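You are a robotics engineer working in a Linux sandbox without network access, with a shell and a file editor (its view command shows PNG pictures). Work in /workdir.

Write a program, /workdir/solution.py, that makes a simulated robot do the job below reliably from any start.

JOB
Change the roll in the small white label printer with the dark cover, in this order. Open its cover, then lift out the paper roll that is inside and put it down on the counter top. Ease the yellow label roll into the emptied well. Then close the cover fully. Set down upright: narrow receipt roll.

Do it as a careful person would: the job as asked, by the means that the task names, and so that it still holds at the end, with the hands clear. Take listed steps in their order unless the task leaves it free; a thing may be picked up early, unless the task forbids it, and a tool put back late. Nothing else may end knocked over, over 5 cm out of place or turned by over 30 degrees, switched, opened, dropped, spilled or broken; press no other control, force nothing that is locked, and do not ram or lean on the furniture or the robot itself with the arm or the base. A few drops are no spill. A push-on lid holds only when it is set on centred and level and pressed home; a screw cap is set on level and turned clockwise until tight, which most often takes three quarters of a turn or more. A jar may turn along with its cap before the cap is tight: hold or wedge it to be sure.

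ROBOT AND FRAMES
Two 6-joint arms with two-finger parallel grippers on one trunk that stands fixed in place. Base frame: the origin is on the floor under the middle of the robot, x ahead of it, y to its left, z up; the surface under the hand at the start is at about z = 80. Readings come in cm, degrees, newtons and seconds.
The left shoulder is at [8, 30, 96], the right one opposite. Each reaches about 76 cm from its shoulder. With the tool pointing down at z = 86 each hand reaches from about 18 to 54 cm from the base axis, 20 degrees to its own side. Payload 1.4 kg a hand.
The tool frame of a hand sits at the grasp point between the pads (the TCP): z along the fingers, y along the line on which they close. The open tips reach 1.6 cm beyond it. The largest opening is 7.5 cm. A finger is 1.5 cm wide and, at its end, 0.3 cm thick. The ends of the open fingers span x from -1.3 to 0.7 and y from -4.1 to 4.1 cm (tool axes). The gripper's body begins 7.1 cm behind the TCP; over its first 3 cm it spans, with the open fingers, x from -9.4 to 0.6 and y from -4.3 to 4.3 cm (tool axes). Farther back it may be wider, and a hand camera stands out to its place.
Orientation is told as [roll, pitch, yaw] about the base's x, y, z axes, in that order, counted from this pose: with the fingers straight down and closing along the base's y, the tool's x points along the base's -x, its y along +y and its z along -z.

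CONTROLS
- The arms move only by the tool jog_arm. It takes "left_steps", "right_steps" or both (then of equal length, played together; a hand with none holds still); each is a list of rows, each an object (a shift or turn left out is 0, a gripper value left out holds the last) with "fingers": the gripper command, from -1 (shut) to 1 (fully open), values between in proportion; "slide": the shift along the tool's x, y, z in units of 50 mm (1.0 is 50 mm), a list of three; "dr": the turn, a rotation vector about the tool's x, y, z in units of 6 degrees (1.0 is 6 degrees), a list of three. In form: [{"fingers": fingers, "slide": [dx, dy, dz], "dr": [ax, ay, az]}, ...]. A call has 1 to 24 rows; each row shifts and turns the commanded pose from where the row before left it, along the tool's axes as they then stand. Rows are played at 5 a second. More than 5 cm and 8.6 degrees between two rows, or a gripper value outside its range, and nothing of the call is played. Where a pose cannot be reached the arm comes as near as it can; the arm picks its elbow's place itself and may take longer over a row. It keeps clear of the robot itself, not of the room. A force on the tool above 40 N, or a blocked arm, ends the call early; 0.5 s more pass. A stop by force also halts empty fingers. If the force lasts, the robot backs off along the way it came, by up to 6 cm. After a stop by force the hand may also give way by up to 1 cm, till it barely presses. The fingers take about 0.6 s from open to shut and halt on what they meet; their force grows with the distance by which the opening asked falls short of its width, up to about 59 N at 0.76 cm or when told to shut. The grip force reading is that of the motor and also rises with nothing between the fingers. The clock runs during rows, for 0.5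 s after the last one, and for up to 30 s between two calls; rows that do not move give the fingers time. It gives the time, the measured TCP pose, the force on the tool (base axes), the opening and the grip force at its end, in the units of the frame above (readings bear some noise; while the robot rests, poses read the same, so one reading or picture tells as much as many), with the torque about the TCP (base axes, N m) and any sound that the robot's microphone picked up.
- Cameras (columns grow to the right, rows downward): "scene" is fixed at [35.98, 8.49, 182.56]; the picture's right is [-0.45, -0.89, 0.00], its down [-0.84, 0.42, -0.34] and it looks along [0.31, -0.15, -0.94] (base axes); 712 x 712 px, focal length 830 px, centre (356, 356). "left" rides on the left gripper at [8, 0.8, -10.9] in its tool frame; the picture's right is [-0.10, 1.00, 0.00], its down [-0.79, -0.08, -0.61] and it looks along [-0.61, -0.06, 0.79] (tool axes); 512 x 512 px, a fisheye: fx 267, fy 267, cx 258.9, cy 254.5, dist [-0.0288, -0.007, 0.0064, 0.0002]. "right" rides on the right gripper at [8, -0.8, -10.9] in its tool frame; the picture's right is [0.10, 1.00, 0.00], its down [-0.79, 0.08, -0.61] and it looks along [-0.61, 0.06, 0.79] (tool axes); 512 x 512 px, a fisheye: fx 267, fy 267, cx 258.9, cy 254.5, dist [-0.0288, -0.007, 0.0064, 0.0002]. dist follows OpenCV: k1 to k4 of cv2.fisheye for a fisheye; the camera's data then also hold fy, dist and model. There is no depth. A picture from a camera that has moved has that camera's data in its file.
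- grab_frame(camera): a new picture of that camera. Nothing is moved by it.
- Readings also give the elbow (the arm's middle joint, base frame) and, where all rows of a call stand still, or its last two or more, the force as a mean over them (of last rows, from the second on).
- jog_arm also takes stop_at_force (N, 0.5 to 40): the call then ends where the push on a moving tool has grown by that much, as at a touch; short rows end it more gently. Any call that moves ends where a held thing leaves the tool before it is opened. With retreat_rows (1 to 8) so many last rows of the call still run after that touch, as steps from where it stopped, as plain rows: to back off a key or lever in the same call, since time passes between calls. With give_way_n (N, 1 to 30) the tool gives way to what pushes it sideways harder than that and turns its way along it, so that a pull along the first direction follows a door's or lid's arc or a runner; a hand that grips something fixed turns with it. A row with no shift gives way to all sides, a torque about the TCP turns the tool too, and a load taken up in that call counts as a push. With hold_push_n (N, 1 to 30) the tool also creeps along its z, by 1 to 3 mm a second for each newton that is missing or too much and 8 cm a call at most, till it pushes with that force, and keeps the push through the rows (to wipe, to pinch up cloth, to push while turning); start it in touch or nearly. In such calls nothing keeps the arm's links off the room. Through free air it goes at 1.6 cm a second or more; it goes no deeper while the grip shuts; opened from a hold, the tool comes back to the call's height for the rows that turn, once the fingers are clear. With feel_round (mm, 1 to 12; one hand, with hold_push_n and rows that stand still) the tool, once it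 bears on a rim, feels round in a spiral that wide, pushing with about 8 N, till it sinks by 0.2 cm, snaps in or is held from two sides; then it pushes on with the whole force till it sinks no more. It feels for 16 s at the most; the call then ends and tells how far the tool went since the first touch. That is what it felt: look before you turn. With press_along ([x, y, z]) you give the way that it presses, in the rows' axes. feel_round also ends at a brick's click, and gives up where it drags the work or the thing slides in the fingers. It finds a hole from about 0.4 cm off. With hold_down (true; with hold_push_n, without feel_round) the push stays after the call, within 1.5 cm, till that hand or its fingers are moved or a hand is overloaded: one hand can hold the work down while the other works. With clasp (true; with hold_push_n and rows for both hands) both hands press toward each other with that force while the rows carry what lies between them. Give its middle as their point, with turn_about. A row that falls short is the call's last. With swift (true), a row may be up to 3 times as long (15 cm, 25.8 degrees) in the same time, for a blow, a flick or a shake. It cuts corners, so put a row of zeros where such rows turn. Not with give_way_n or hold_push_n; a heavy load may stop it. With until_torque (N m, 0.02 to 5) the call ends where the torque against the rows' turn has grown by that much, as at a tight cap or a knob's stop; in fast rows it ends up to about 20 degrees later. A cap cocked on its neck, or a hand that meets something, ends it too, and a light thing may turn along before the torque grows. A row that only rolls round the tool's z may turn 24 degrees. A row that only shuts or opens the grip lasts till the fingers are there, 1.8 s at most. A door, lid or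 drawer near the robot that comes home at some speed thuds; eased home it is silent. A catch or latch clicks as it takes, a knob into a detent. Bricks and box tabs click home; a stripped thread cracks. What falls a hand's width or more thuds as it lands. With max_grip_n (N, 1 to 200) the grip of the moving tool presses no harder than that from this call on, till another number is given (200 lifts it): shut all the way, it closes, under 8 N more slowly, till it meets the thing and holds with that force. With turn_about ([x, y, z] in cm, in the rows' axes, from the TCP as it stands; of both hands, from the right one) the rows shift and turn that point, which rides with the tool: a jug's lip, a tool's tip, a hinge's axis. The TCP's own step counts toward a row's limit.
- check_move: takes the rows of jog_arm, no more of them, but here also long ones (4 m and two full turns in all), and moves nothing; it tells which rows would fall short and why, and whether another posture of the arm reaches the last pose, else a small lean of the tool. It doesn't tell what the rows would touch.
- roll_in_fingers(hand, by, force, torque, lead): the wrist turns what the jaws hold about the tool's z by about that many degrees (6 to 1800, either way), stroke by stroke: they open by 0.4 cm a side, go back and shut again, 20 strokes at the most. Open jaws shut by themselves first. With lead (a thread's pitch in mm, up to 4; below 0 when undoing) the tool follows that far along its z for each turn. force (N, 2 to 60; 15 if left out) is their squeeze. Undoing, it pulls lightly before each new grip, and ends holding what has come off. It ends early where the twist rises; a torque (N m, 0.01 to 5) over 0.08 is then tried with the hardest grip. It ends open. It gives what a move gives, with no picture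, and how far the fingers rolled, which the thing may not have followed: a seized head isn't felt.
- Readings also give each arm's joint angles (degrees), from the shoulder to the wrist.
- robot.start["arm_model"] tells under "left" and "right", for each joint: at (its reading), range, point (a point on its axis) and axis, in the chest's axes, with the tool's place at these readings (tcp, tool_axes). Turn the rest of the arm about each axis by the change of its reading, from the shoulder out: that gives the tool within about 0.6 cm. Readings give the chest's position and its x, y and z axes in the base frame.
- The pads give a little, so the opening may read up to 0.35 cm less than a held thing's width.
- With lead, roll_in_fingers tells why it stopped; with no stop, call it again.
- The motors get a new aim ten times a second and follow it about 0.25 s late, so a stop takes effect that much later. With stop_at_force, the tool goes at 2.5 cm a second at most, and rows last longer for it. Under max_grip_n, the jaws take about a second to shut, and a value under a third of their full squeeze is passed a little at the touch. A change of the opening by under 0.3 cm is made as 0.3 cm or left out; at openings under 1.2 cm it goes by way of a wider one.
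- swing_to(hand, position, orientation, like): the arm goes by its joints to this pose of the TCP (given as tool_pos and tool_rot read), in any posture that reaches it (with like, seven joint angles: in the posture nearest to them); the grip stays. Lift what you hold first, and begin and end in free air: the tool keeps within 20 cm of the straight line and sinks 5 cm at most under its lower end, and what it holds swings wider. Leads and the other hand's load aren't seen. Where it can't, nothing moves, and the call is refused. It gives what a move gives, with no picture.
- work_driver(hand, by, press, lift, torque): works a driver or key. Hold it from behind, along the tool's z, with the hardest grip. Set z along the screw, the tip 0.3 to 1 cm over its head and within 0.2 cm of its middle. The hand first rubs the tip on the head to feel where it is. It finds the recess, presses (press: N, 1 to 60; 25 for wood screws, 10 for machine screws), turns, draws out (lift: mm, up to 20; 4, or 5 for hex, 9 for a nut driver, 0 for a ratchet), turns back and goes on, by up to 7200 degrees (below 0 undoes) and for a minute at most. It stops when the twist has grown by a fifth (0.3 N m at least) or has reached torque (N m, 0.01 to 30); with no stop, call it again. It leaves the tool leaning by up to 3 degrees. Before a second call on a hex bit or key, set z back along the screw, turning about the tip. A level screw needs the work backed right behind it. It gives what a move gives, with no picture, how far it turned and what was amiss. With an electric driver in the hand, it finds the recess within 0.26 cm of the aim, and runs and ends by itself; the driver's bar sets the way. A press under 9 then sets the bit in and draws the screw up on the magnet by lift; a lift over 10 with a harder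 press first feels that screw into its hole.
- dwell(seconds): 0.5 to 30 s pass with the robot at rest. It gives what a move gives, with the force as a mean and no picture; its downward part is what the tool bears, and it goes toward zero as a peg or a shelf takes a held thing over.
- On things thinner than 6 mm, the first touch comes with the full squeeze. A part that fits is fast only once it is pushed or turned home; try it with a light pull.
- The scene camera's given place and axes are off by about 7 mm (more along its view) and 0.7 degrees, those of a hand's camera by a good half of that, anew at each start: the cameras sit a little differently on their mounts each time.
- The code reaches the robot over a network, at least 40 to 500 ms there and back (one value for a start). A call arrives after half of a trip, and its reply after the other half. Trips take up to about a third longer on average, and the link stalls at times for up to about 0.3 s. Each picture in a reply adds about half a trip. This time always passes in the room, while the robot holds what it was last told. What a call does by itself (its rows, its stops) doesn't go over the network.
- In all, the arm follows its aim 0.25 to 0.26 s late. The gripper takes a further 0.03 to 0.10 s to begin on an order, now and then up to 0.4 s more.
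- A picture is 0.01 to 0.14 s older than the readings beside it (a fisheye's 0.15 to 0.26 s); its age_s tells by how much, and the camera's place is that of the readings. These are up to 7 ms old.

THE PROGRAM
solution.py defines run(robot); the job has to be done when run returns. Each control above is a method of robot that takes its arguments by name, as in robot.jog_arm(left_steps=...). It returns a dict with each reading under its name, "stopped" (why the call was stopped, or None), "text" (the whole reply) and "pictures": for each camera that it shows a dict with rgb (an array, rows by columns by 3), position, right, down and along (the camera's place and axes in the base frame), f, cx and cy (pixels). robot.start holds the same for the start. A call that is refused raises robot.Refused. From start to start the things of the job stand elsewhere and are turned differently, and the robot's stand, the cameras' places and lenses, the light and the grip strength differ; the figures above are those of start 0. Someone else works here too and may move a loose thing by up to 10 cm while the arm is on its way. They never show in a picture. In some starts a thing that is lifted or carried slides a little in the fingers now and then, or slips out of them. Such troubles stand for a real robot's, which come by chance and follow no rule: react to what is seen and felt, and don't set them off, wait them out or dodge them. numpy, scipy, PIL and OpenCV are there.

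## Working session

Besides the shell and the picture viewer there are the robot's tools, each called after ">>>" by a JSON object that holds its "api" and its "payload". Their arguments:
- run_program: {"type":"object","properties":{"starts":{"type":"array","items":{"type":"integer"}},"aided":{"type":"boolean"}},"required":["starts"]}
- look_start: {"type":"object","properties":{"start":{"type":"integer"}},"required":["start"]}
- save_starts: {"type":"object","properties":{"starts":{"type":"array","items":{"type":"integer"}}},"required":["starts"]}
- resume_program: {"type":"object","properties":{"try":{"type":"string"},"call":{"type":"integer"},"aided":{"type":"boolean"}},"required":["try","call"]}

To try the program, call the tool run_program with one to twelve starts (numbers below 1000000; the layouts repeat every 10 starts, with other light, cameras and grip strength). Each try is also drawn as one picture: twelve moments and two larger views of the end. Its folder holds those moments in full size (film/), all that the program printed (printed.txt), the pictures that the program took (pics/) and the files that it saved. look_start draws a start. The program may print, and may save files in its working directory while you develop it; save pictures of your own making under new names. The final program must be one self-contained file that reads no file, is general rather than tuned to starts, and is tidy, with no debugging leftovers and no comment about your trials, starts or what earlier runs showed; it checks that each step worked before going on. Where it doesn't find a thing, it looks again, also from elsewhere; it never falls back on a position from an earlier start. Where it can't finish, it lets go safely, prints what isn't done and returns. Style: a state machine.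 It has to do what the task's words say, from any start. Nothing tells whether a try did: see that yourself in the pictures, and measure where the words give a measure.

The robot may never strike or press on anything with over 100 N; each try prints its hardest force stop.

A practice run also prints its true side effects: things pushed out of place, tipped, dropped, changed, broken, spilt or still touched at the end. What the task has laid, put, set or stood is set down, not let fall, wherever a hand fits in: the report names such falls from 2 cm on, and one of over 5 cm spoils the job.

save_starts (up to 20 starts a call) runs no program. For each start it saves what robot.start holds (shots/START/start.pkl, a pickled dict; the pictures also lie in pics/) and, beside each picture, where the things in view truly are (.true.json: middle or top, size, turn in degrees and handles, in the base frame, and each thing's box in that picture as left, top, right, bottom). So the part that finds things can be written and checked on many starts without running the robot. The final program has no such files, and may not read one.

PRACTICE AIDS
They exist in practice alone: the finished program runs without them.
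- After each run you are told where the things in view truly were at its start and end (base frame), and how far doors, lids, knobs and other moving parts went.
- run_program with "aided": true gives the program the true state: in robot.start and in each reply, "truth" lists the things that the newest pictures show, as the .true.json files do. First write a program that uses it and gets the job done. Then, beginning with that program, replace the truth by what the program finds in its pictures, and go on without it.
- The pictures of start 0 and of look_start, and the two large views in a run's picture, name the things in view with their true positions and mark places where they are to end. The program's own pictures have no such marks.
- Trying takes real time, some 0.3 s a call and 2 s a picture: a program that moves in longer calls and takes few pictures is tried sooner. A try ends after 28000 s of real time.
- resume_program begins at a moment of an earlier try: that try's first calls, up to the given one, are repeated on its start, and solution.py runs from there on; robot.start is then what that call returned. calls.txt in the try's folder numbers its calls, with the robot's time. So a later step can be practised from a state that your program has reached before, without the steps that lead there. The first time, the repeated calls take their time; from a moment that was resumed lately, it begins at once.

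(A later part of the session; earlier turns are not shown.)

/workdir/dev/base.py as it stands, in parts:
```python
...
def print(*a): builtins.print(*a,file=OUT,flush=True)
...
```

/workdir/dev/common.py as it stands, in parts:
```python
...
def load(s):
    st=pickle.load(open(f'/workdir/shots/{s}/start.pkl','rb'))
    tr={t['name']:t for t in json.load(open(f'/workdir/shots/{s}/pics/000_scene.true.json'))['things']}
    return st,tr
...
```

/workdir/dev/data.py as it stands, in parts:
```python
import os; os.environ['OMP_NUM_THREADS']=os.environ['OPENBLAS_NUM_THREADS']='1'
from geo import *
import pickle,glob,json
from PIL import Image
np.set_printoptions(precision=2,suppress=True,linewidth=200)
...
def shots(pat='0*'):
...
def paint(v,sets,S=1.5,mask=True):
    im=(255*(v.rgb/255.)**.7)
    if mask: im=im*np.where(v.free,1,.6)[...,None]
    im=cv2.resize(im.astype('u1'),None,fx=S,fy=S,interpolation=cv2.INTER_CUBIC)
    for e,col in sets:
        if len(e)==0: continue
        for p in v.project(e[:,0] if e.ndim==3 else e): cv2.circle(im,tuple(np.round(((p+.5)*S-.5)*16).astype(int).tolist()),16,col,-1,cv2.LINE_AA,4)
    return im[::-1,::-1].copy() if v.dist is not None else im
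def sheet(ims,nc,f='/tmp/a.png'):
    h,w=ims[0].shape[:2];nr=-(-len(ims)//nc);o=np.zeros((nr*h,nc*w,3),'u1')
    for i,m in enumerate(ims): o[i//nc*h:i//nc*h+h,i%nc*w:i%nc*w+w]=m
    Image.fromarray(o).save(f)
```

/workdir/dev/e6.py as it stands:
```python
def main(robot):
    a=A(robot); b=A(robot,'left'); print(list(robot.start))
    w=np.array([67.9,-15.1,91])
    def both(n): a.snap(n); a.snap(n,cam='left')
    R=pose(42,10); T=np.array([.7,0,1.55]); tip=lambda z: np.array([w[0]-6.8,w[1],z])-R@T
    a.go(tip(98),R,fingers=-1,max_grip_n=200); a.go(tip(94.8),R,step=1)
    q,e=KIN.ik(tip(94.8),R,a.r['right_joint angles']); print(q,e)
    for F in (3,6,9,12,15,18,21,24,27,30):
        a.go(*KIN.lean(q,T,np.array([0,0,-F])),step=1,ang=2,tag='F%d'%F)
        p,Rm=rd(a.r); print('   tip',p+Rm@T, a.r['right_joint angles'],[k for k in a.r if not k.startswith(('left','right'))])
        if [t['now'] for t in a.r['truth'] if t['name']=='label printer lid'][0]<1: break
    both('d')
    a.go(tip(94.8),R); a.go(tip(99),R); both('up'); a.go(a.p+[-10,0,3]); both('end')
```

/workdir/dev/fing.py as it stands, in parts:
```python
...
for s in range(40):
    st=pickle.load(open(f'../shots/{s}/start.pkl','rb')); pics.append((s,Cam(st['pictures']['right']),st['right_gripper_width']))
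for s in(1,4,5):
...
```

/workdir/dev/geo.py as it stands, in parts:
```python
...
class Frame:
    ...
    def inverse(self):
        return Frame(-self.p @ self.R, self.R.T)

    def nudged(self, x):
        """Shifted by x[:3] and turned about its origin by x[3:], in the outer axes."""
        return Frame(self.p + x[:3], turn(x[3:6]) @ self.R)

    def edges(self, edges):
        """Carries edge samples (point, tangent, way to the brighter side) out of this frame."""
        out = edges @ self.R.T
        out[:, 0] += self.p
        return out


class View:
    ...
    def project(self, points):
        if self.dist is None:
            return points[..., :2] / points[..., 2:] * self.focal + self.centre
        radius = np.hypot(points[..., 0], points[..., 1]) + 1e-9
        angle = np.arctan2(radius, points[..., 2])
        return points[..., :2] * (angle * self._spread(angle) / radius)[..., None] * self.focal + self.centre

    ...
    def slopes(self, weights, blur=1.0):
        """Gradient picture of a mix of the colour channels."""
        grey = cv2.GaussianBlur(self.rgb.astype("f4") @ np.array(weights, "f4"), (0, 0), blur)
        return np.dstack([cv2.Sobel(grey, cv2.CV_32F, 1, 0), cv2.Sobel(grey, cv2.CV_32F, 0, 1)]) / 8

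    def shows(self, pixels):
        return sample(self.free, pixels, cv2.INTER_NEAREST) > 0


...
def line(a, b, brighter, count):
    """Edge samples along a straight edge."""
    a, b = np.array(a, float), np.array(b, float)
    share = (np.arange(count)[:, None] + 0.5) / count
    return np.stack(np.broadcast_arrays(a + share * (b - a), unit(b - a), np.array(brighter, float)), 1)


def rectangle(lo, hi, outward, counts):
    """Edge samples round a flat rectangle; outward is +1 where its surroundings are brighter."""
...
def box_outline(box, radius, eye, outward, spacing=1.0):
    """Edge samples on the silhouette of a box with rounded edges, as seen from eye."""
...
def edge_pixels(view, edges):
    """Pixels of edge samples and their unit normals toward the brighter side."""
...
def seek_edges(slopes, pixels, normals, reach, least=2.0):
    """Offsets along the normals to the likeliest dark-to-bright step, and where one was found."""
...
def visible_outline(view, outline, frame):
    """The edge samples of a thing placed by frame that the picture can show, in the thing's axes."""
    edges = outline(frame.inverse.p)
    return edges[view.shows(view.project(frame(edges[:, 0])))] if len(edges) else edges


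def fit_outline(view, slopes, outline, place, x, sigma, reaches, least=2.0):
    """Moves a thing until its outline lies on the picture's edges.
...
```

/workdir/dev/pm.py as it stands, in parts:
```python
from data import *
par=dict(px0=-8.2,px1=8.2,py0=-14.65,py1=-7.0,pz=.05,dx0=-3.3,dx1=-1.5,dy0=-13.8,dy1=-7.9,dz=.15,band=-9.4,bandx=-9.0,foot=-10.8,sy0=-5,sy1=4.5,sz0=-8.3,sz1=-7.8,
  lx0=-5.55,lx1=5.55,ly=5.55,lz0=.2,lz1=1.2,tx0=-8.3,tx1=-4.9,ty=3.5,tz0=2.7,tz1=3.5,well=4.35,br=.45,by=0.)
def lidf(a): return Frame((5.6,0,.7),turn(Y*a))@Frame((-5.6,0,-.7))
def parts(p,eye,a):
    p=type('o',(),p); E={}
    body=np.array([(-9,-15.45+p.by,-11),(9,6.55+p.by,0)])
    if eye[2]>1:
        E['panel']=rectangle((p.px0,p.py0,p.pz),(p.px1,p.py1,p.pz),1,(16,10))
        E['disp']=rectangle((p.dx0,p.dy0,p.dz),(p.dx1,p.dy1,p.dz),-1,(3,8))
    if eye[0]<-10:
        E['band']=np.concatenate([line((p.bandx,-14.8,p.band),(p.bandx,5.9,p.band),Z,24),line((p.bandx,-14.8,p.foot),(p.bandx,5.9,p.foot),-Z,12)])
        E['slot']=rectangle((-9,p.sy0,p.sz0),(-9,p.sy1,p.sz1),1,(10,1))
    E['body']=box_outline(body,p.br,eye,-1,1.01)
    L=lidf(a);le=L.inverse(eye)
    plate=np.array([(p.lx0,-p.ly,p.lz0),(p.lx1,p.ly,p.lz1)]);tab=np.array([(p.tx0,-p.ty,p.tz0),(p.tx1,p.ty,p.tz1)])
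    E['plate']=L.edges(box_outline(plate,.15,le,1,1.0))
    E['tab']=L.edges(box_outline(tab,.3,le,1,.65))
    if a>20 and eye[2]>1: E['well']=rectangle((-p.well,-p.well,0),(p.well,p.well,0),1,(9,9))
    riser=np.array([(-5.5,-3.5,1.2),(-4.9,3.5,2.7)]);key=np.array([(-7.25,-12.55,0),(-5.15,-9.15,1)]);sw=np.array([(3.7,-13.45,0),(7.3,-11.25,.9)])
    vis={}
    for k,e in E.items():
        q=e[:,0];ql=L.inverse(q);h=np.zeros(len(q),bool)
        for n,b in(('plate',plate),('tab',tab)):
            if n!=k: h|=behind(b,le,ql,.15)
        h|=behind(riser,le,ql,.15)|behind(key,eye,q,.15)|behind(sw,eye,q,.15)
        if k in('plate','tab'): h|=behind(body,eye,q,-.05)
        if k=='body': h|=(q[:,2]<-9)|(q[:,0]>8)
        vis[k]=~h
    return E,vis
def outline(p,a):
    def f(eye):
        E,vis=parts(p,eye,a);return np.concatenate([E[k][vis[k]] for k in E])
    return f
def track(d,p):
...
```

View /tmp/a.png

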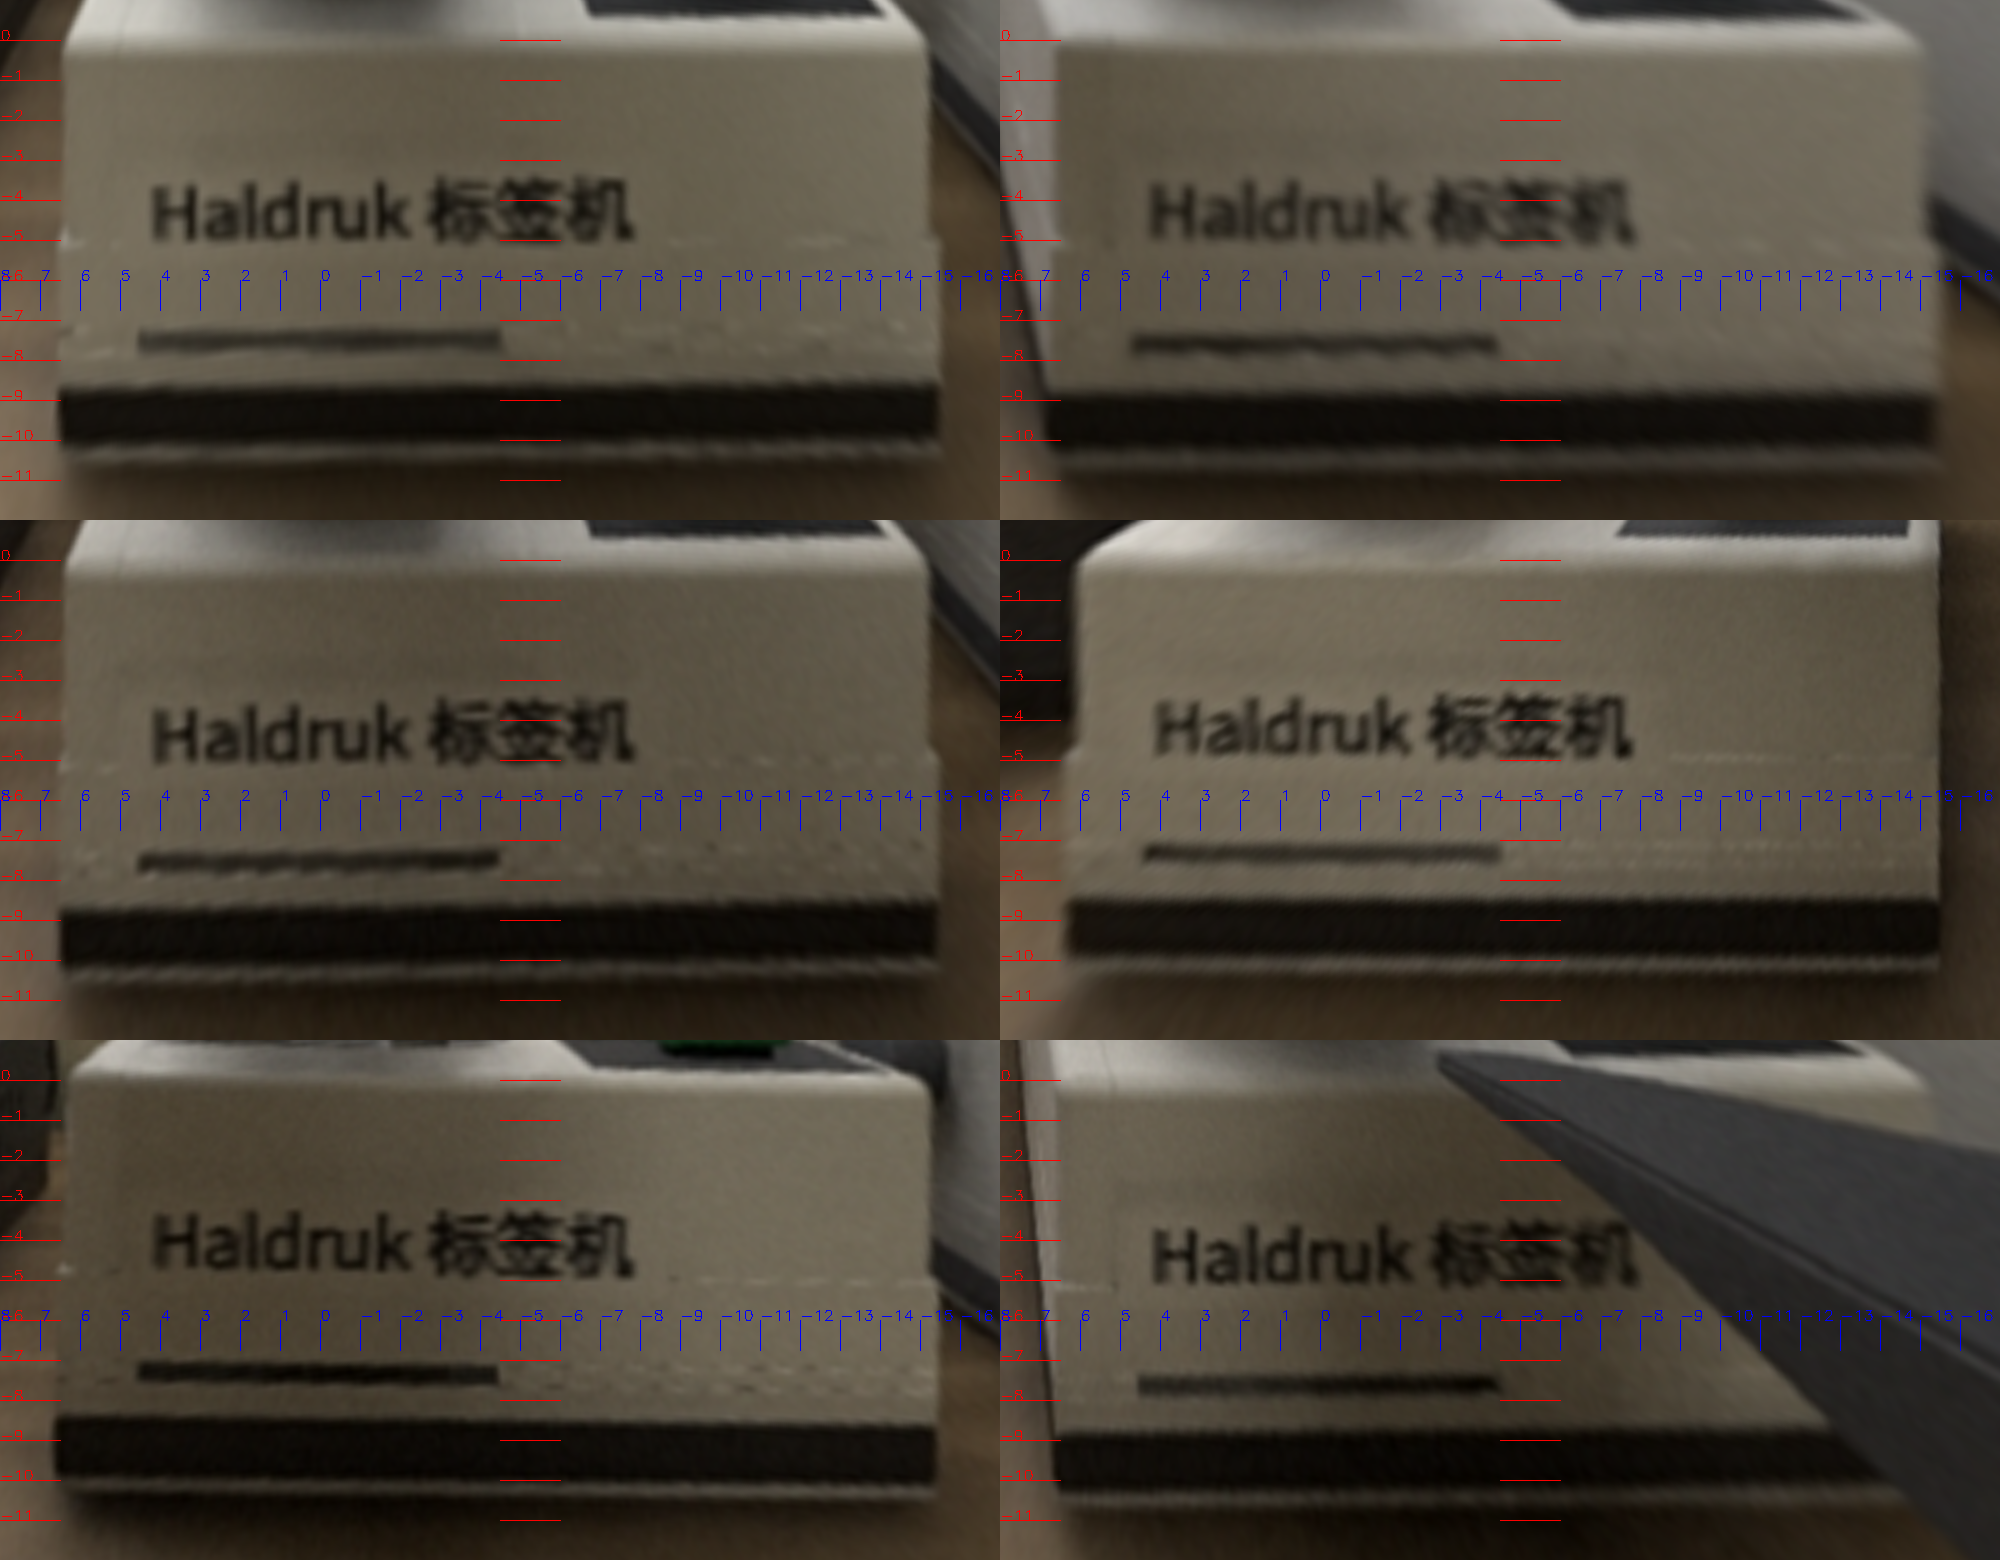

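```bash
cd /workdir/dev; python - <<'E'
s=open('pm.py').read()
s=s.replace("band=-9.4,bandx=-9.0,foot=-10.8,sy0=-5,sy1=4.5,sz0=-8.3,sz1=-7.8","band=-8.65,bandx=-9.05,foot=-10.1,sy0=-4.5,sy1=4.5,sz0=-7.75,sz1=-7.3,ins=.15")
s=s.replace("E['body']=box_outline(body,p.br,eye,-1,1.01)","up=box_outline(body+[(p.ins,p.ins,0),(-p.ins,-p.ins,0)],p.br,eye,-1,1.03);lo=box_outline(body,p.br,eye,-1,1.03)\n    E['body']=np.concatenate([up[up[:,0,2]>-4.8],lo[lo[:,0,2]<-5.2]])")
s=s.replace("(q[:,2]<-9)","(q[:,2]<-8.5)")
s=s.replace("box_outline(plate,.15,le,1,1.0)","box_outline(plate,.15,le,1,.88)")
open('pm.py','w').write(s)
E
cat > ba.py <<'E'
from pm import *
D=[d for d in shots('00[579]*')+shots('010*')];keep=[]
for d in D:
    d['x'],sh,n=track(d,par)
    if sh>.4 and n>40: keep.append(d)
    else: print('drop',d['run'],d['s'],d['tag'],round(sh,2),n)
D=keep;names=list(par);v0=np.array([par[k] for k in names]);v=v0.copy();sv=np.array([.02 if k in('pz','by','well') else .2 for k in names]);sx=np.array([1.5]*3+[3]*3)
for it,S in enumerate((4,3,2.5,2,2)):
    P=dict(zip(names,v));Hs=np.eye(len(v));b=-(v-v0)/sv;stat={}
    for d in D:
        vw=d['v'];G=d.setdefault('G',vw.slopes((.3,.4,.3)));place=lambda x:(d['tool'].nudged(x)@d['m']).inverse@d['P']
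        d['x'],d['sh'],d['n']=fit_outline(vw,G,outline(P,d['lid']),place,d['x'],sx,(S,2))
        F=place(d['x']);eye=F.inverse.p;E,vis=parts(P,eye,d['lid']);lab=np.concatenate([[k]*len(E[k]) for k in E]);e=np.concatenate(list(E.values()))
        m=np.concatenate(list(vis.values()))&vw.shows(vw.project(F(e[:,0])))
        px,nm=edge_pixels(vw,F.edges(e[m]));o,f=seek_edges(G,px,nm,S)
        Jx=np.array([((vw.project(place(d['x']+dd)(e[m,0]))-px)*nm).sum(1)*100 for dd in np.diag(sx*.01)]).T
        Jv=[]
        for dd in np.diag(sv*.001):
            e2=np.concatenate(list(parts(dict(zip(names,v+dd)),eye,d['lid'])[0].values()))
            Jv.append(((vw.project(F(e2[m,0]))-px)*nm).sum(1)*1000 if len(e2)==len(e) else np.zeros(m.sum()))
        Jv=np.array(Jv).T;w=f/(1+(o/(.4*S))**2)**2*.3
        A=Jx.T@(Jx*w[:,None])+np.eye(6);B=Jx.T@(Jv*w[:,None]);Ai=np.linalg.inv(A)
        Hs+=Jv.T@(Jv*w[:,None])-B.T@Ai@B;b+=Jv.T@(w*o)-B.T@Ai@(Jx.T@(w*o)-d['x']/sx)
        for k in set(lab[m]): stat.setdefault(k,[]).extend(np.where(f,o,9)[lab[m]==k])
    v+=np.linalg.solve(Hs,b)*sv
    print(S,{k:(round(np.mean(np.abs(a)<1),2).item(),round(np.median(np.array(a)[np.abs(a)<5]),2).item()) for k,a in stat.items()})
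print({k:round(float(a),2) for k,a in zip(names,v)});pickle.dump(dict(zip(names,v)),open('par.pkl','wb'))
for d in D: print(d['run'],d['s'],d['tag'].ljust(8),d['x'],round(d['sh'],2),d['n'],np.round(np.delete(d['j']['right_joint angles'],2)))
E
time python ba.py
```

```text
drop 005 1 11 0.35 65
drop 005 4 11 0.35 56
drop 007 0 in 0 0
drop 007 0 grip 0 0
drop 007 0 y3 0.48 34
drop 007 0 ygrip 0.61 17
drop 007 0 yin 0 0
drop 009 0 press 0.78 32
drop 009 0 60 0.67 31
4 {np.str_('disp'): (0.87, 0.08), np.str_('slot'): (0.91, 0.24), np.str_('plate'): (0.61, -0.32), np.str_('body'): (0.4, -1.11), np.str_('tab'): (0.39, -0.09), np.str_('panel'): (0.88, 0.02), np.str_('band'): (0.95, 0.05), np.str_('well'): (0.21, 0.93)}
3 {np.str_('disp'): (0.93, 0.01), np.str_('slot'): (0.93, 0.05), np.str_('plate'): (0.68, -0.12), np.str_('body'): (0.79, -0.2), np.str_('tab'): (0.36, -0.09), np.str_('panel'): (0.93, 0.01), np.str_('band'): (0.96, 0.0), np.str_('well'): (0.16, 1.02)}
2.5 {np.str_('disp'): (0.93, -0.0), np.str_('slot'): (0.93, 0.04), np.str_('plate'): (0.7, -0.05), np.str_('body'): (0.84, -0.09), np.str_('tab'): (0.35, -0.07), np.str_('panel'): (0.93, -0.01), np.str_('band'): (0.96, -0.02), np.str_('well'): (0.15, 0.64)}
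2 {np.str_('disp'): (0.94, -0.01), np.str_('slot'): (0.93, 0.05), np.str_('plate'): (0.7, -0.03), np.str_('body'): (0.85, -0.05), np.str_('tab'): (0.35, -0.05), np.str_('panel'): (0.93, -0.02), np.str_('band'): (0.96, -0.02), np.str_('well'): (0.14, 0.27)}
2 {np.str_('disp'): (0.94, -0.01), np.str_('slot'): (0.93, 0.05), np.str_('plate'): (0.71, -0.02), np.str_('body'): (0.85, -0.04), np.str_('tab'): (0.36, -0.05), np.str_('panel'): (0.93, -0.02), np.str_('band'): (0.96, -0.02), np.str_('well'): (0.14, 0.27)}
{'px0': -8.18, 'px1': 8.04, 'py0': -14.59, 'py1': -6.94, 'pz': 0.04, 'dx0': -3.26, 'dx1': -1.53, 'dy0': -13.74, 'dy1': -7.91, 'dz': 0.17, 'band': -8.52, 'bandx': -8.98, 'foot': -9.97, 'sy0': -4.45, 'sy1': 4.53, 'sz0': -7.64, 'sz1': -7.13, 'ins': 0.13, 'lx0': -5.59, 'lx1': 5.51, 'ly': 5.43, 'lz0': 0.27, 'lz1': 1.2, 'tx0': -8.24, 'tx1': -4.62, 'ty': 3.45, 'tz0': 2.67, 'tz1': 3.45, 'well': 4.35, 'br': 0.24, 'by': 0.01}
005 1 5        [ 0.16 -0.5  -1.52  1.62  4.39 -3.94] 0.87 239 [ 17.   1.  97.  39. 102.  12.]
005 1 6        [-0.03 -0.1  -1.37  2.76  5.11 -3.77] 0.85 214 [ 8.  8. 85. 42. 92.  2.]
005 1 7        [-0.    0.39 -1.46  3.99  6.7  -3.94] 0.81 199 [ -8.   2. 102.  32.  66. -22.]
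005 1 8        [ 0.45 -1.18 -0.98  0.78  2.99 -2.81] 0.74 157 [ 35.   6.  96.  40. 126.  37.]
005 1 9        [ 0.36 -0.67 -1.69  2.23  4.55 -2.62] 0.74 153 [ 21. -11. 131.   7. 107.  13.]
005 1 10       [ 0.68 -0.29 -1.98  2.64  4.53 -2.63] 0.89 120 [ 18.  -0. 135. -18. 107.   8.]
005 1 12       [ 1.17 -0.52 -2.21  3.29  4.83 -2.41] 0.69 138 [ 11.  -8. 143. -24. 100.  93.]
005 1 13       [ 0.75 -0.08 -1.76  4.16  5.61 -2.81] 0.9 231 [ -1.  -2. 113.   7.  81.  55.]
005 1 14       [ 0.01 -0.32 -1.9   2.22  4.06 -2.83] 0.86 169 [ 14.  11.  82.  32. 102.   9.]
005 4 5        [-0.54  0.65  1.18 -0.07 -4.61  0.77] 0.86 235 [ 25.   5.  92.  41. 107.  18.]
005 4 6        [-0.57  0.57  1.48 -0.28 -4.63  0.83] 0.86 212 [15. 10. 82. 43. 97.  8.]
005 4 7        [-0.46  0.3   1.34 -1.5  -4.98  0.47] 0.83 182 [  1.   2. 103.  29.  72. -16.]
005 4 8        [-0.82  0.99  1.21  1.19 -3.42  0.96] 0.74 156 [ 41.  14.  86.  46. 129.  43.]
005 4 9        [-0.69  0.44  1.61  0.79 -3.63  1.42] 0.67 151 [ 30.  -6. 127.   9. 115.  19.]
005 4 10       [-0.95  0.47  1.69  0.11 -3.93  0.56] 0.77 144 [ 27.   4. 130. -16. 114.  12.]
005 4 12       [-0.94  0.37  2.8  -0.47 -1.01  0.08] 0.59 97 [ 21.  -5. 140. -24. 110.  97.]
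005 4 13       [-0.99  0.25  1.63 -1.18 -4.48  0.07] 0.89 208 [  8.  -1. 112.   6.  88.  59.]
005 4 14       [-1.18  0.56  1.34 -0.57 -5.02  0.74] 0.88 149 [ 21.  14.  78.  34. 107.  13.]
005 5 5        [ 0.01 -0.17 -0.4  -0.57  0.87 -1.24] 0.85 234 [ 21.  15.  80.  41. 104.  15.]
005 5 6        [-0.12 -0.02 -0.28  0.1   1.24 -1.16] 0.88 223 [14. 22. 67. 46. 96.  6.]
005 5 7        [-0.12  0.19 -0.42  0.58  1.77 -1.24] 0.78 173 [  1.  12.  91.  30.  72. -16.]
005 5 8        [ 0.1  -0.4  -0.08 -0.54  0.72 -0.61] 0.74 156 [ 37.  22.  76.  45. 127.  39.]
005 5 9        [ 0.19 -0.44 -0.34 -0.08  1.54 -0.51] 0.69 148 [ 26.   4. 118.   7. 111.  16.]
005 5 10       [ 0.13 -0.06 -0.53 -0.07  0.79 -0.72] 0.86 143 [ 24.  13. 120. -15. 111.  11.]
005 5 11       [ 0.58 -0.45 -0.76 -0.02  1.25 -1.03] 0.77 123 [ 19.  20. 145. -65. 109.  93.]
005 5 12       [ 0.23 -0.11 -0.77 -0.19  1.17 -0.94] 0.76 145 [ 18.   6. 130. -25. 107.  96.]
005 5 13       [ 0.14  0.01 -0.55  0.24  1.55 -1.1 ] 0.91 229 [  7.  10. 100.   8.  87.  58.]
005 5 14       [ 0.02 -0.09 -0.53 -0.31  1.16 -1.04] 0.82 155 [ 19.  26.  61.  38. 105.  12.]
007 0 pre      [-0.07 -0.07 -0.44  1.38  1.87 -1.58] 0.66 108 [ 16.  48.  43.  39. 101.   9.]
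007 0 pre2     [-0.06 -0.11 -0.51  1.48  1.83 -1.51] 0.69 85 [ 16.  54.  44.  33. 100.   8.]
007 0 lift     [-0.16 -0.03 -0.51  1.36  1.98 -1.39] 0.66 89 [ 16.  56.  36.  39. 100.   8.]
007 0 carry    [-0.79 -0.81 -0.55  1.28  0.46 -0.2 ] 0.61 125 [ 31.   8. 111.  15. 106.  14.]
007 0 low      [ 0.11 -0.59 -0.73  0.61  0.39 -1.44] 0.79 63 [ 31.  18. 125. -10. 106.  14.]
007 0 down     [ 0.25 -0.54 -0.61  0.71  0.46 -1.52] 0.81 54 [ 31.  23. 127. -19. 106.  14.]
007 0 rel      [ 0.17 -0.61 -0.61  0.69  0.76 -1.4 ] 0.72 46 [ 31.  23. 127. -19. 106.  14.]
007 0 above    [ 0.13 -0.71 -0.7   0.6   0.49 -1.56] 0.96 90 [ 32.  12. 126.  -4. 107.  14.]
007 0 y1       [-0.23 -0.04 -1.37  1.26 -0.41 -1.98] 0.89 138 [ 15. -24. 149.   6.  95.   3.]
007 0 y2       [ 0.26 -0.3  -0.74  1.41  1.04 -1.43] 0.92 82 [ 14. -12. 157. -15.  94.   2.]
007 0 ylift    [-0.12 -0.23 -1.1   1.39  0.21 -1.77] 0.46 47 [ 13. -14. 146.  -1.  92.   1.]
007 0 ycarry   [-0.09 -0.42 -0.43  1.16  1.71 -1.56] 0.71 174 [ 20.  17.  92.  23. 103.  11.]
007 0 yabove   [-0.07 -0.08 -0.45  1.36  1.81 -1.53] 0.68 116 [ 17.  44.  54.  34. 101.   8.]
007 0 yabove2  [-0.04 -0.07 -0.5   1.4   1.87 -1.56] 0.64 87 [ 16.  53.  44.  34. 100.   8.]
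007 0 yout     [-0.04 -0.07 -0.57  1.39  1.92 -1.52] 0.67 83 [ 16.  51.  49.  32. 100.   8.]
007 0 open     [ 0.01 -0.28 -0.59  1.37  1.64 -1.45] 0.75 148 [ 20.  29.  66.  33. 106.  11.]
009 0 30       [ 0.04  0.05 -0.66  1.78  1.96 -0.52] 0.56 97 [ 18.  28.  86.  -3. 103.   6.]
009 0 10       [-0.02 -0.18 -0.56  1.34  1.66 -0.93] 0.79 128 [ 18.  29.  84.  10. 103.   8.]
009 0 0        [-0.01 -0.1  -0.37  1.22  1.88 -1.63] 0.77 157 [ 18.  34.  75.  22. 101.  10.]
009 0 d        [-0.69  0.    0.22  3.14  0.81 -0.39] 0.65 135 [ 17.  37.  68.  27. 100.  10.]
009 0 d        [ 0.32  0.01 -0.13  2.21  2.16 -3.35] 0.47 63 [ 17.  37.  71.  21. 100.  10.]
009 0 d        [ 0.18 -0.07 -0.04  2.02  1.95 -2.9 ] 0.48 65 [ 17.  36.  73.  18. 100.  10.]
009 0 end      [-0.05 -0.29 -0.47  0.82  1.7  -1.83] 0.83 212 [ 21.  16.  82.  39. 102.  13.]
010 0 d        [ 0.13 -0.07  0.21  1.1   0.97 -1.88] 0.81 183 [16. 38. 64. 36. 94.  5.]
010 0 up       [-0.12 -0.04 -0.41  0.95  2.13 -1.74] 0.85 196 [16. 38. 54. 45. 94.  5.]
010 0 end      [-0.14 -0.26 -0.52  0.67  1.78 -1.86] 0.86 220 [20. 16. 82. 41. 97.  8.]
real	0m27.100s
user	0m26.735s
sys	0m0.432s
```

```bash
cd /workdir/dev; cat > t2.py <<'E'
from pm import *
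par=pickle.load(open('par.pkl','rb'))
D=shots('007*')+shots('009*');ims=[]
for d in D:
    if d['tag'] in('pre','pre2','yabove','open','30','10'):
        x,sh,n=track(d,par);print(x,sh)
        F=(d['tool'].nudged(x)@d['m']).inverse@d['P']
        ims.append(paint(d['v'],[(F.edges(visible_outline(d['v'],outline(par,d['lid']),F)),(255,0,0))],2,False)[330:1000,20:1000])
sheet(ims,2)
E
python t2.py
```

```text
[-0.08 -0.07 -0.43  1.39  1.87 -1.58] 0.6524390243902439
[-0.06 -0.1  -0.5   1.48  1.83 -1.51] 0.6774193548387096
[-0.08 -0.08 -0.43  1.37  1.81 -1.52] 0.7116564417177914
[ 0.   -0.28 -0.58  1.39  1.64 -1.45] 0.7474747474747475
[ 0.03  0.05 -0.65  1.78  1.96 -0.52] 0.5755813953488372
[-0.03 -0.18 -0.55  1.34  1.65 -0.91] 0.7852760736196319
```

View /tmp/a.png

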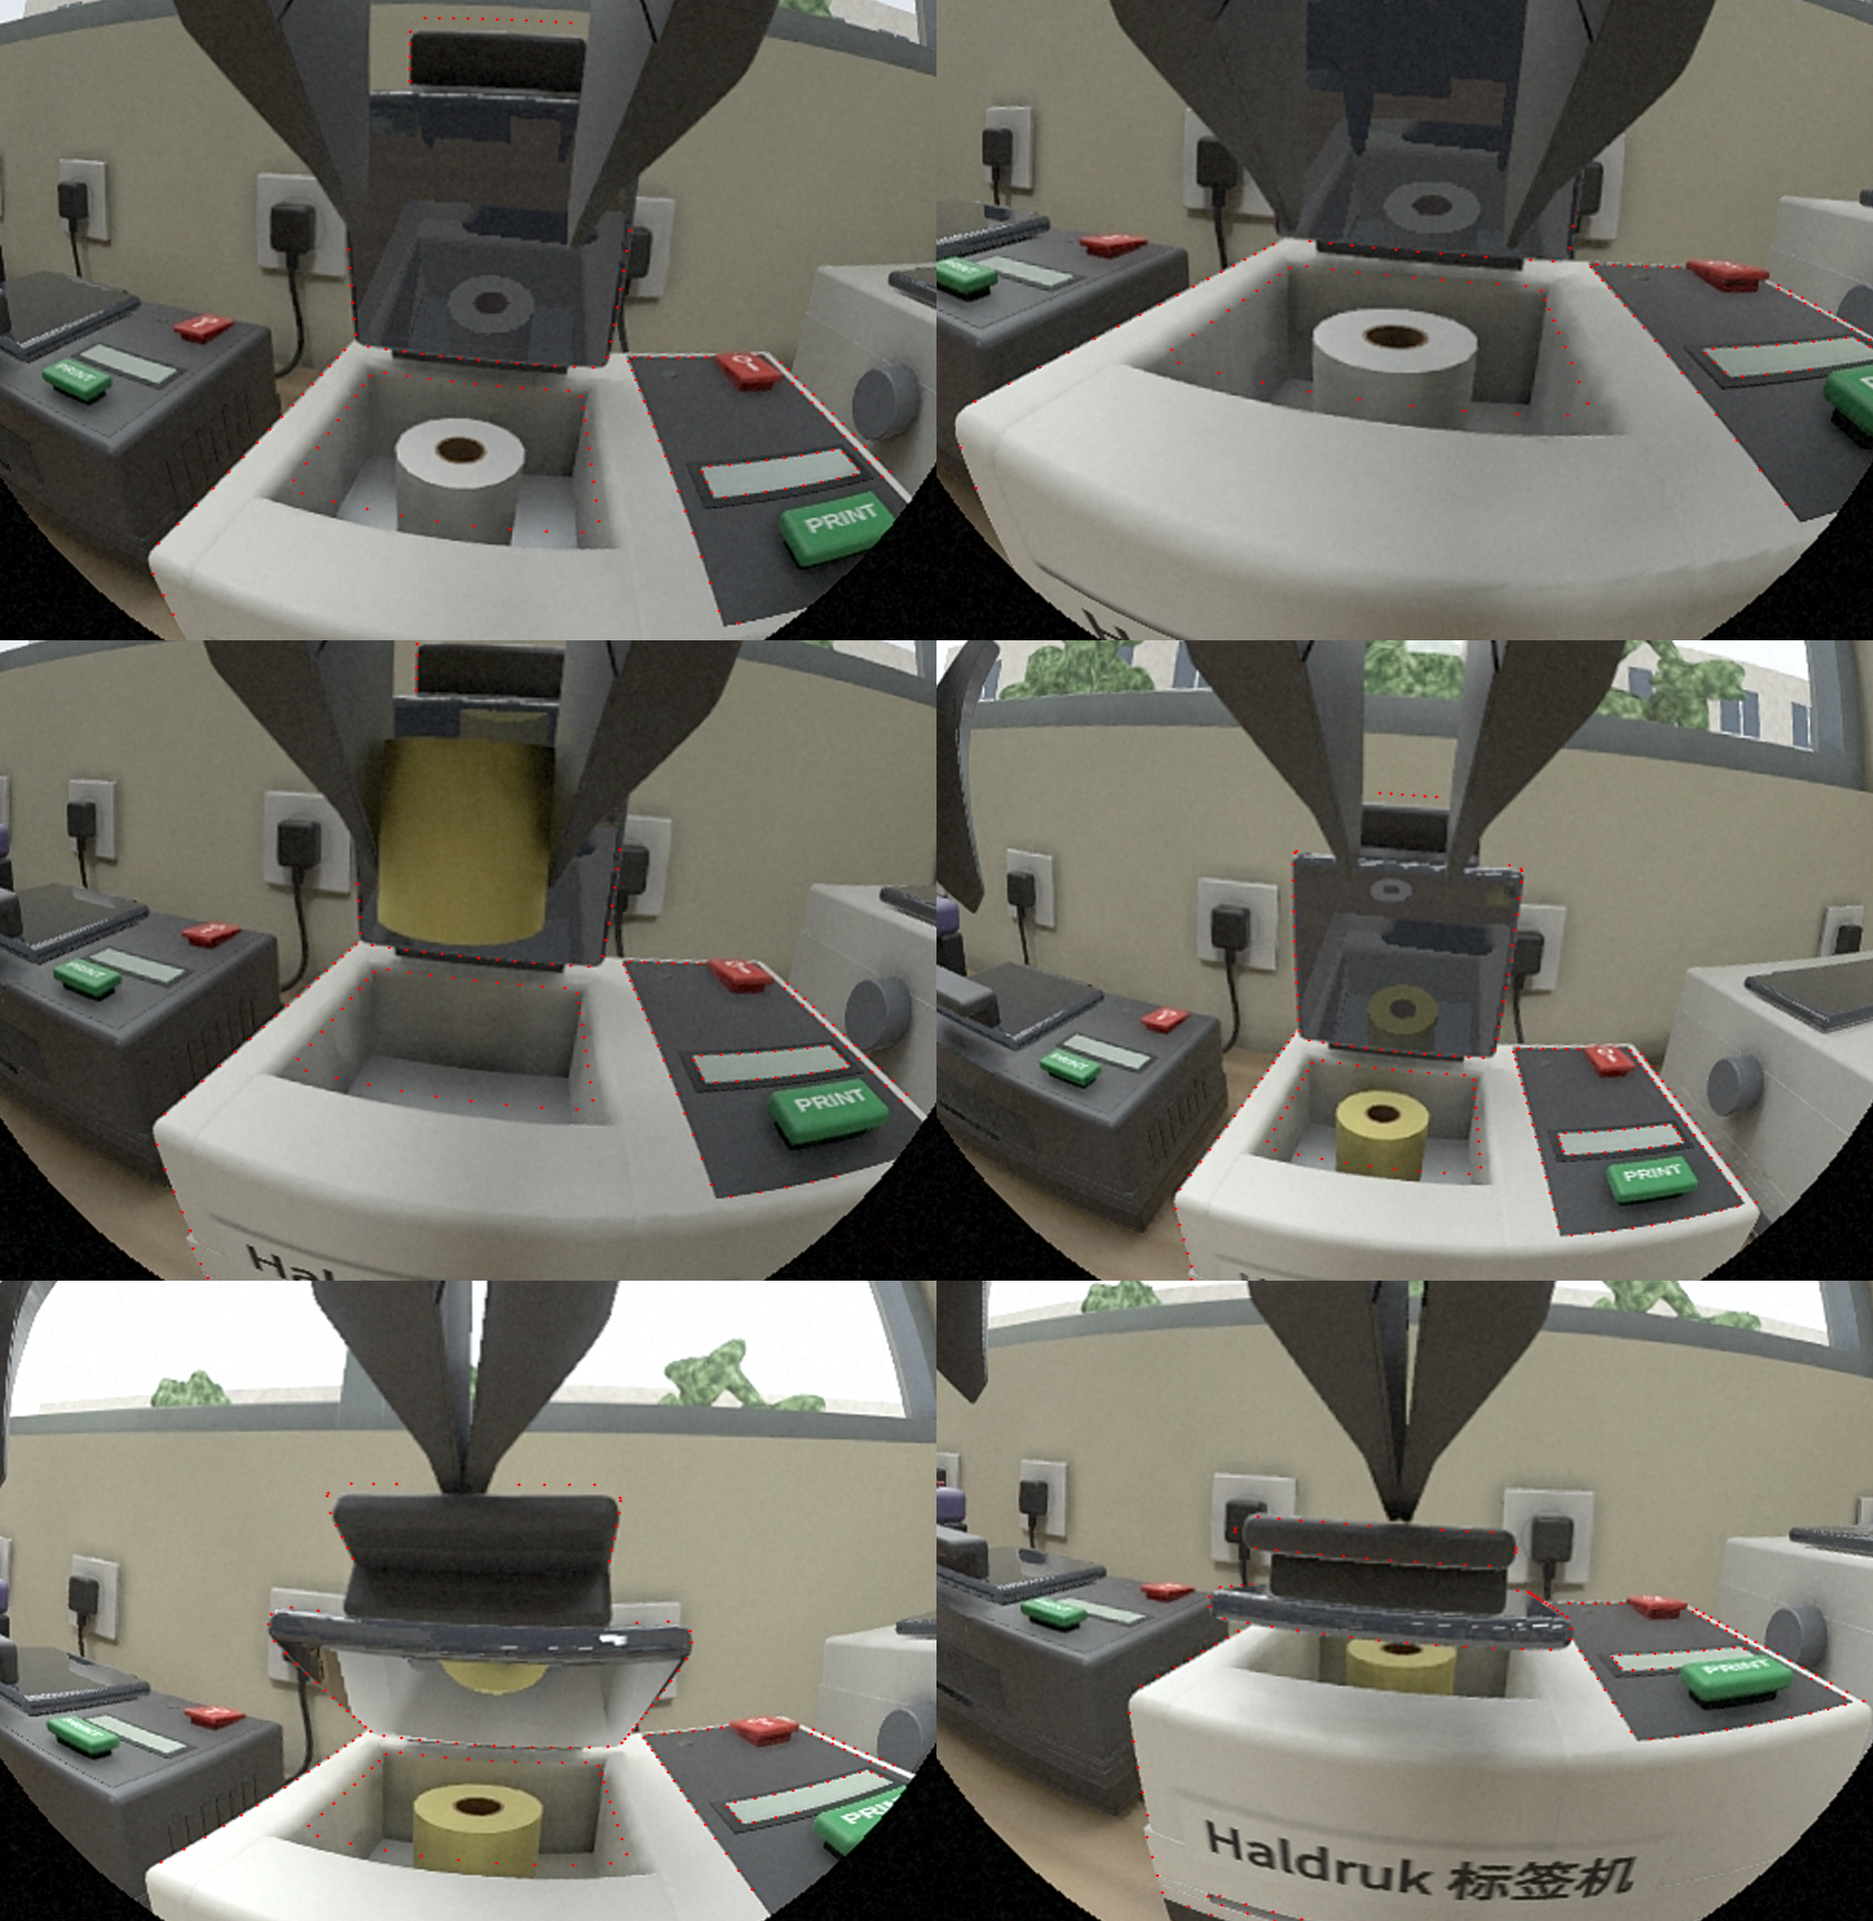

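```bash
cd /workdir/dev; python - <<'E'
s=open('pm.py').read()
s=s.replace("def lidf","import os\nif os.path.exists('par.pkl'): par=pickle.load(open('par.pkl','rb'))\npar.update(tx0=-7.75,well=4.351,rim=-4.8,tx1=-4.9)\ndef lidf")
s=s.replace("E['well']=rectangle((-p.well,-p.well,0),(p.well,p.well,0),1,(9,9))","E['well']=line((p.rim,-4,0),(p.rim,4,0),-X,9)")
s=s.replace("if k=='body'","if k=='tab' and a<20: h|=e[:,2,2]<.3 if eye[2]<7 else True\n        if k=='body'")
open('pm.py','w').write(s)
E
python ba.py | head -16 | cut -c1-420 | tail -9 | sed 's/np.str_//g'
```

```text
4 {('body'): (0.88, -0.05), ('panel'): (0.95, -0.02), ('disp'): (0.95, -0.03), ('slot'): (0.97, 0.05), ('band'): (0.97, -0.03), ('plate'): (0.7, -0.07), ('tab'): (0.66, -0.09), ('well'): (0.23, 2.06)}
3 {('body'): (0.88, -0.02), ('panel'): (0.94, -0.02), ('disp'): (0.95, -0.01), ('slot'): (0.97, 0.06), ('band'): (0.97, -0.04), ('plate'): (0.73, 0.0), ('tab'): (0.7, -0.08), ('well'): (0.29, 1.6)}
2.5 {('body'): (0.87, -0.02), ('panel'): (0.94, -0.03), ('disp'): (0.96, -0.01), ('slot'): (0.97, 0.06), ('band'): (0.97, -0.04), ('plate'): (0.74, 0.02), ('tab'): (0.69, -0.1), ('well'): (0.96, 0.23)}
2 {('body'): (0.87, -0.02), ('panel'): (0.94, -0.02), ('disp'): (0.96, -0.01), ('slot'): (0.97, 0.06), ('band'): (0.97, -0.04), ('plate'): (0.74, 0.02), ('tab'): (0.69, -0.09), ('well'): (0.97, 0.07)}
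2 {('body'): (0.87, -0.02), ('panel'): (0.94, -0.02), ('disp'): (0.97, -0.01), ('slot'): (0.97, 0.06), ('band'): (0.97, -0.03), ('plate'): (0.73, 0.01), ('tab'): (0.7, -0.09), ('well'): (0.97, 0.05)}
{'px0': -8.16, 'px1': 8.03, 'py0': -14.6, 'py1': -6.95, 'pz': 0.05, 'dx0': -3.24, 'dx1': -1.5, 'dy0': -13.75, 'dy1': -7.92, 'dz': 0.18, 'band': -8.5, 'bandx': -8.98, 'foot': -9.95, 'sy0': -4.44, 'sy1': 4.57, 'sz0': -7.61, 'sz1': -7.1, 'ins': 0.14, 'lx0': -5.46, 'lx1': 5.56, 'ly': 5.44, 'lz0': 0.29, 'lz1': 1.19, 'tx0': -7.68, 'tx1': -4.96, 'ty': 3.47, 'tz0': 2.7, 'tz1': 3.49, 'well': 4.35, 'br': 0.17, 'by': 0.03, 'rim
005 1 5        [ 0.18 -0.53 -1.42  1.76  4.57 -3.96] 0.97 229 [ 17.   1.  97.  39. 102.  12.]
005 1 6        [-0.03 -0.05 -1.42  2.52  5.01 -3.78] 1.0 224 [ 8.  8. 85. 42. 92.  2.]
005 1 7        [-0.01  0.33 -1.42  4.05  6.74 -3.87] 0.88 184 [ -8.   2. 102.  32.  66. -22.]
```

```bash
cd /workdir/dev; cat > t3.py <<'E'
from data import *
ims=[]
for s in range(20):
    st=pickle.load(open(f'../shots/{s}/start.pkl','rb'));im=cv2.resize(st['pictures']['scene']['rgb'],(400,400),interpolation=cv2.INTER_AREA).copy();cv2.putText(im,str(s),(5,20),0,.7,(255,0,0),2);ims.append(im)
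sheet(ims,5)
E
python t3.py
```

```text
(no output)
```

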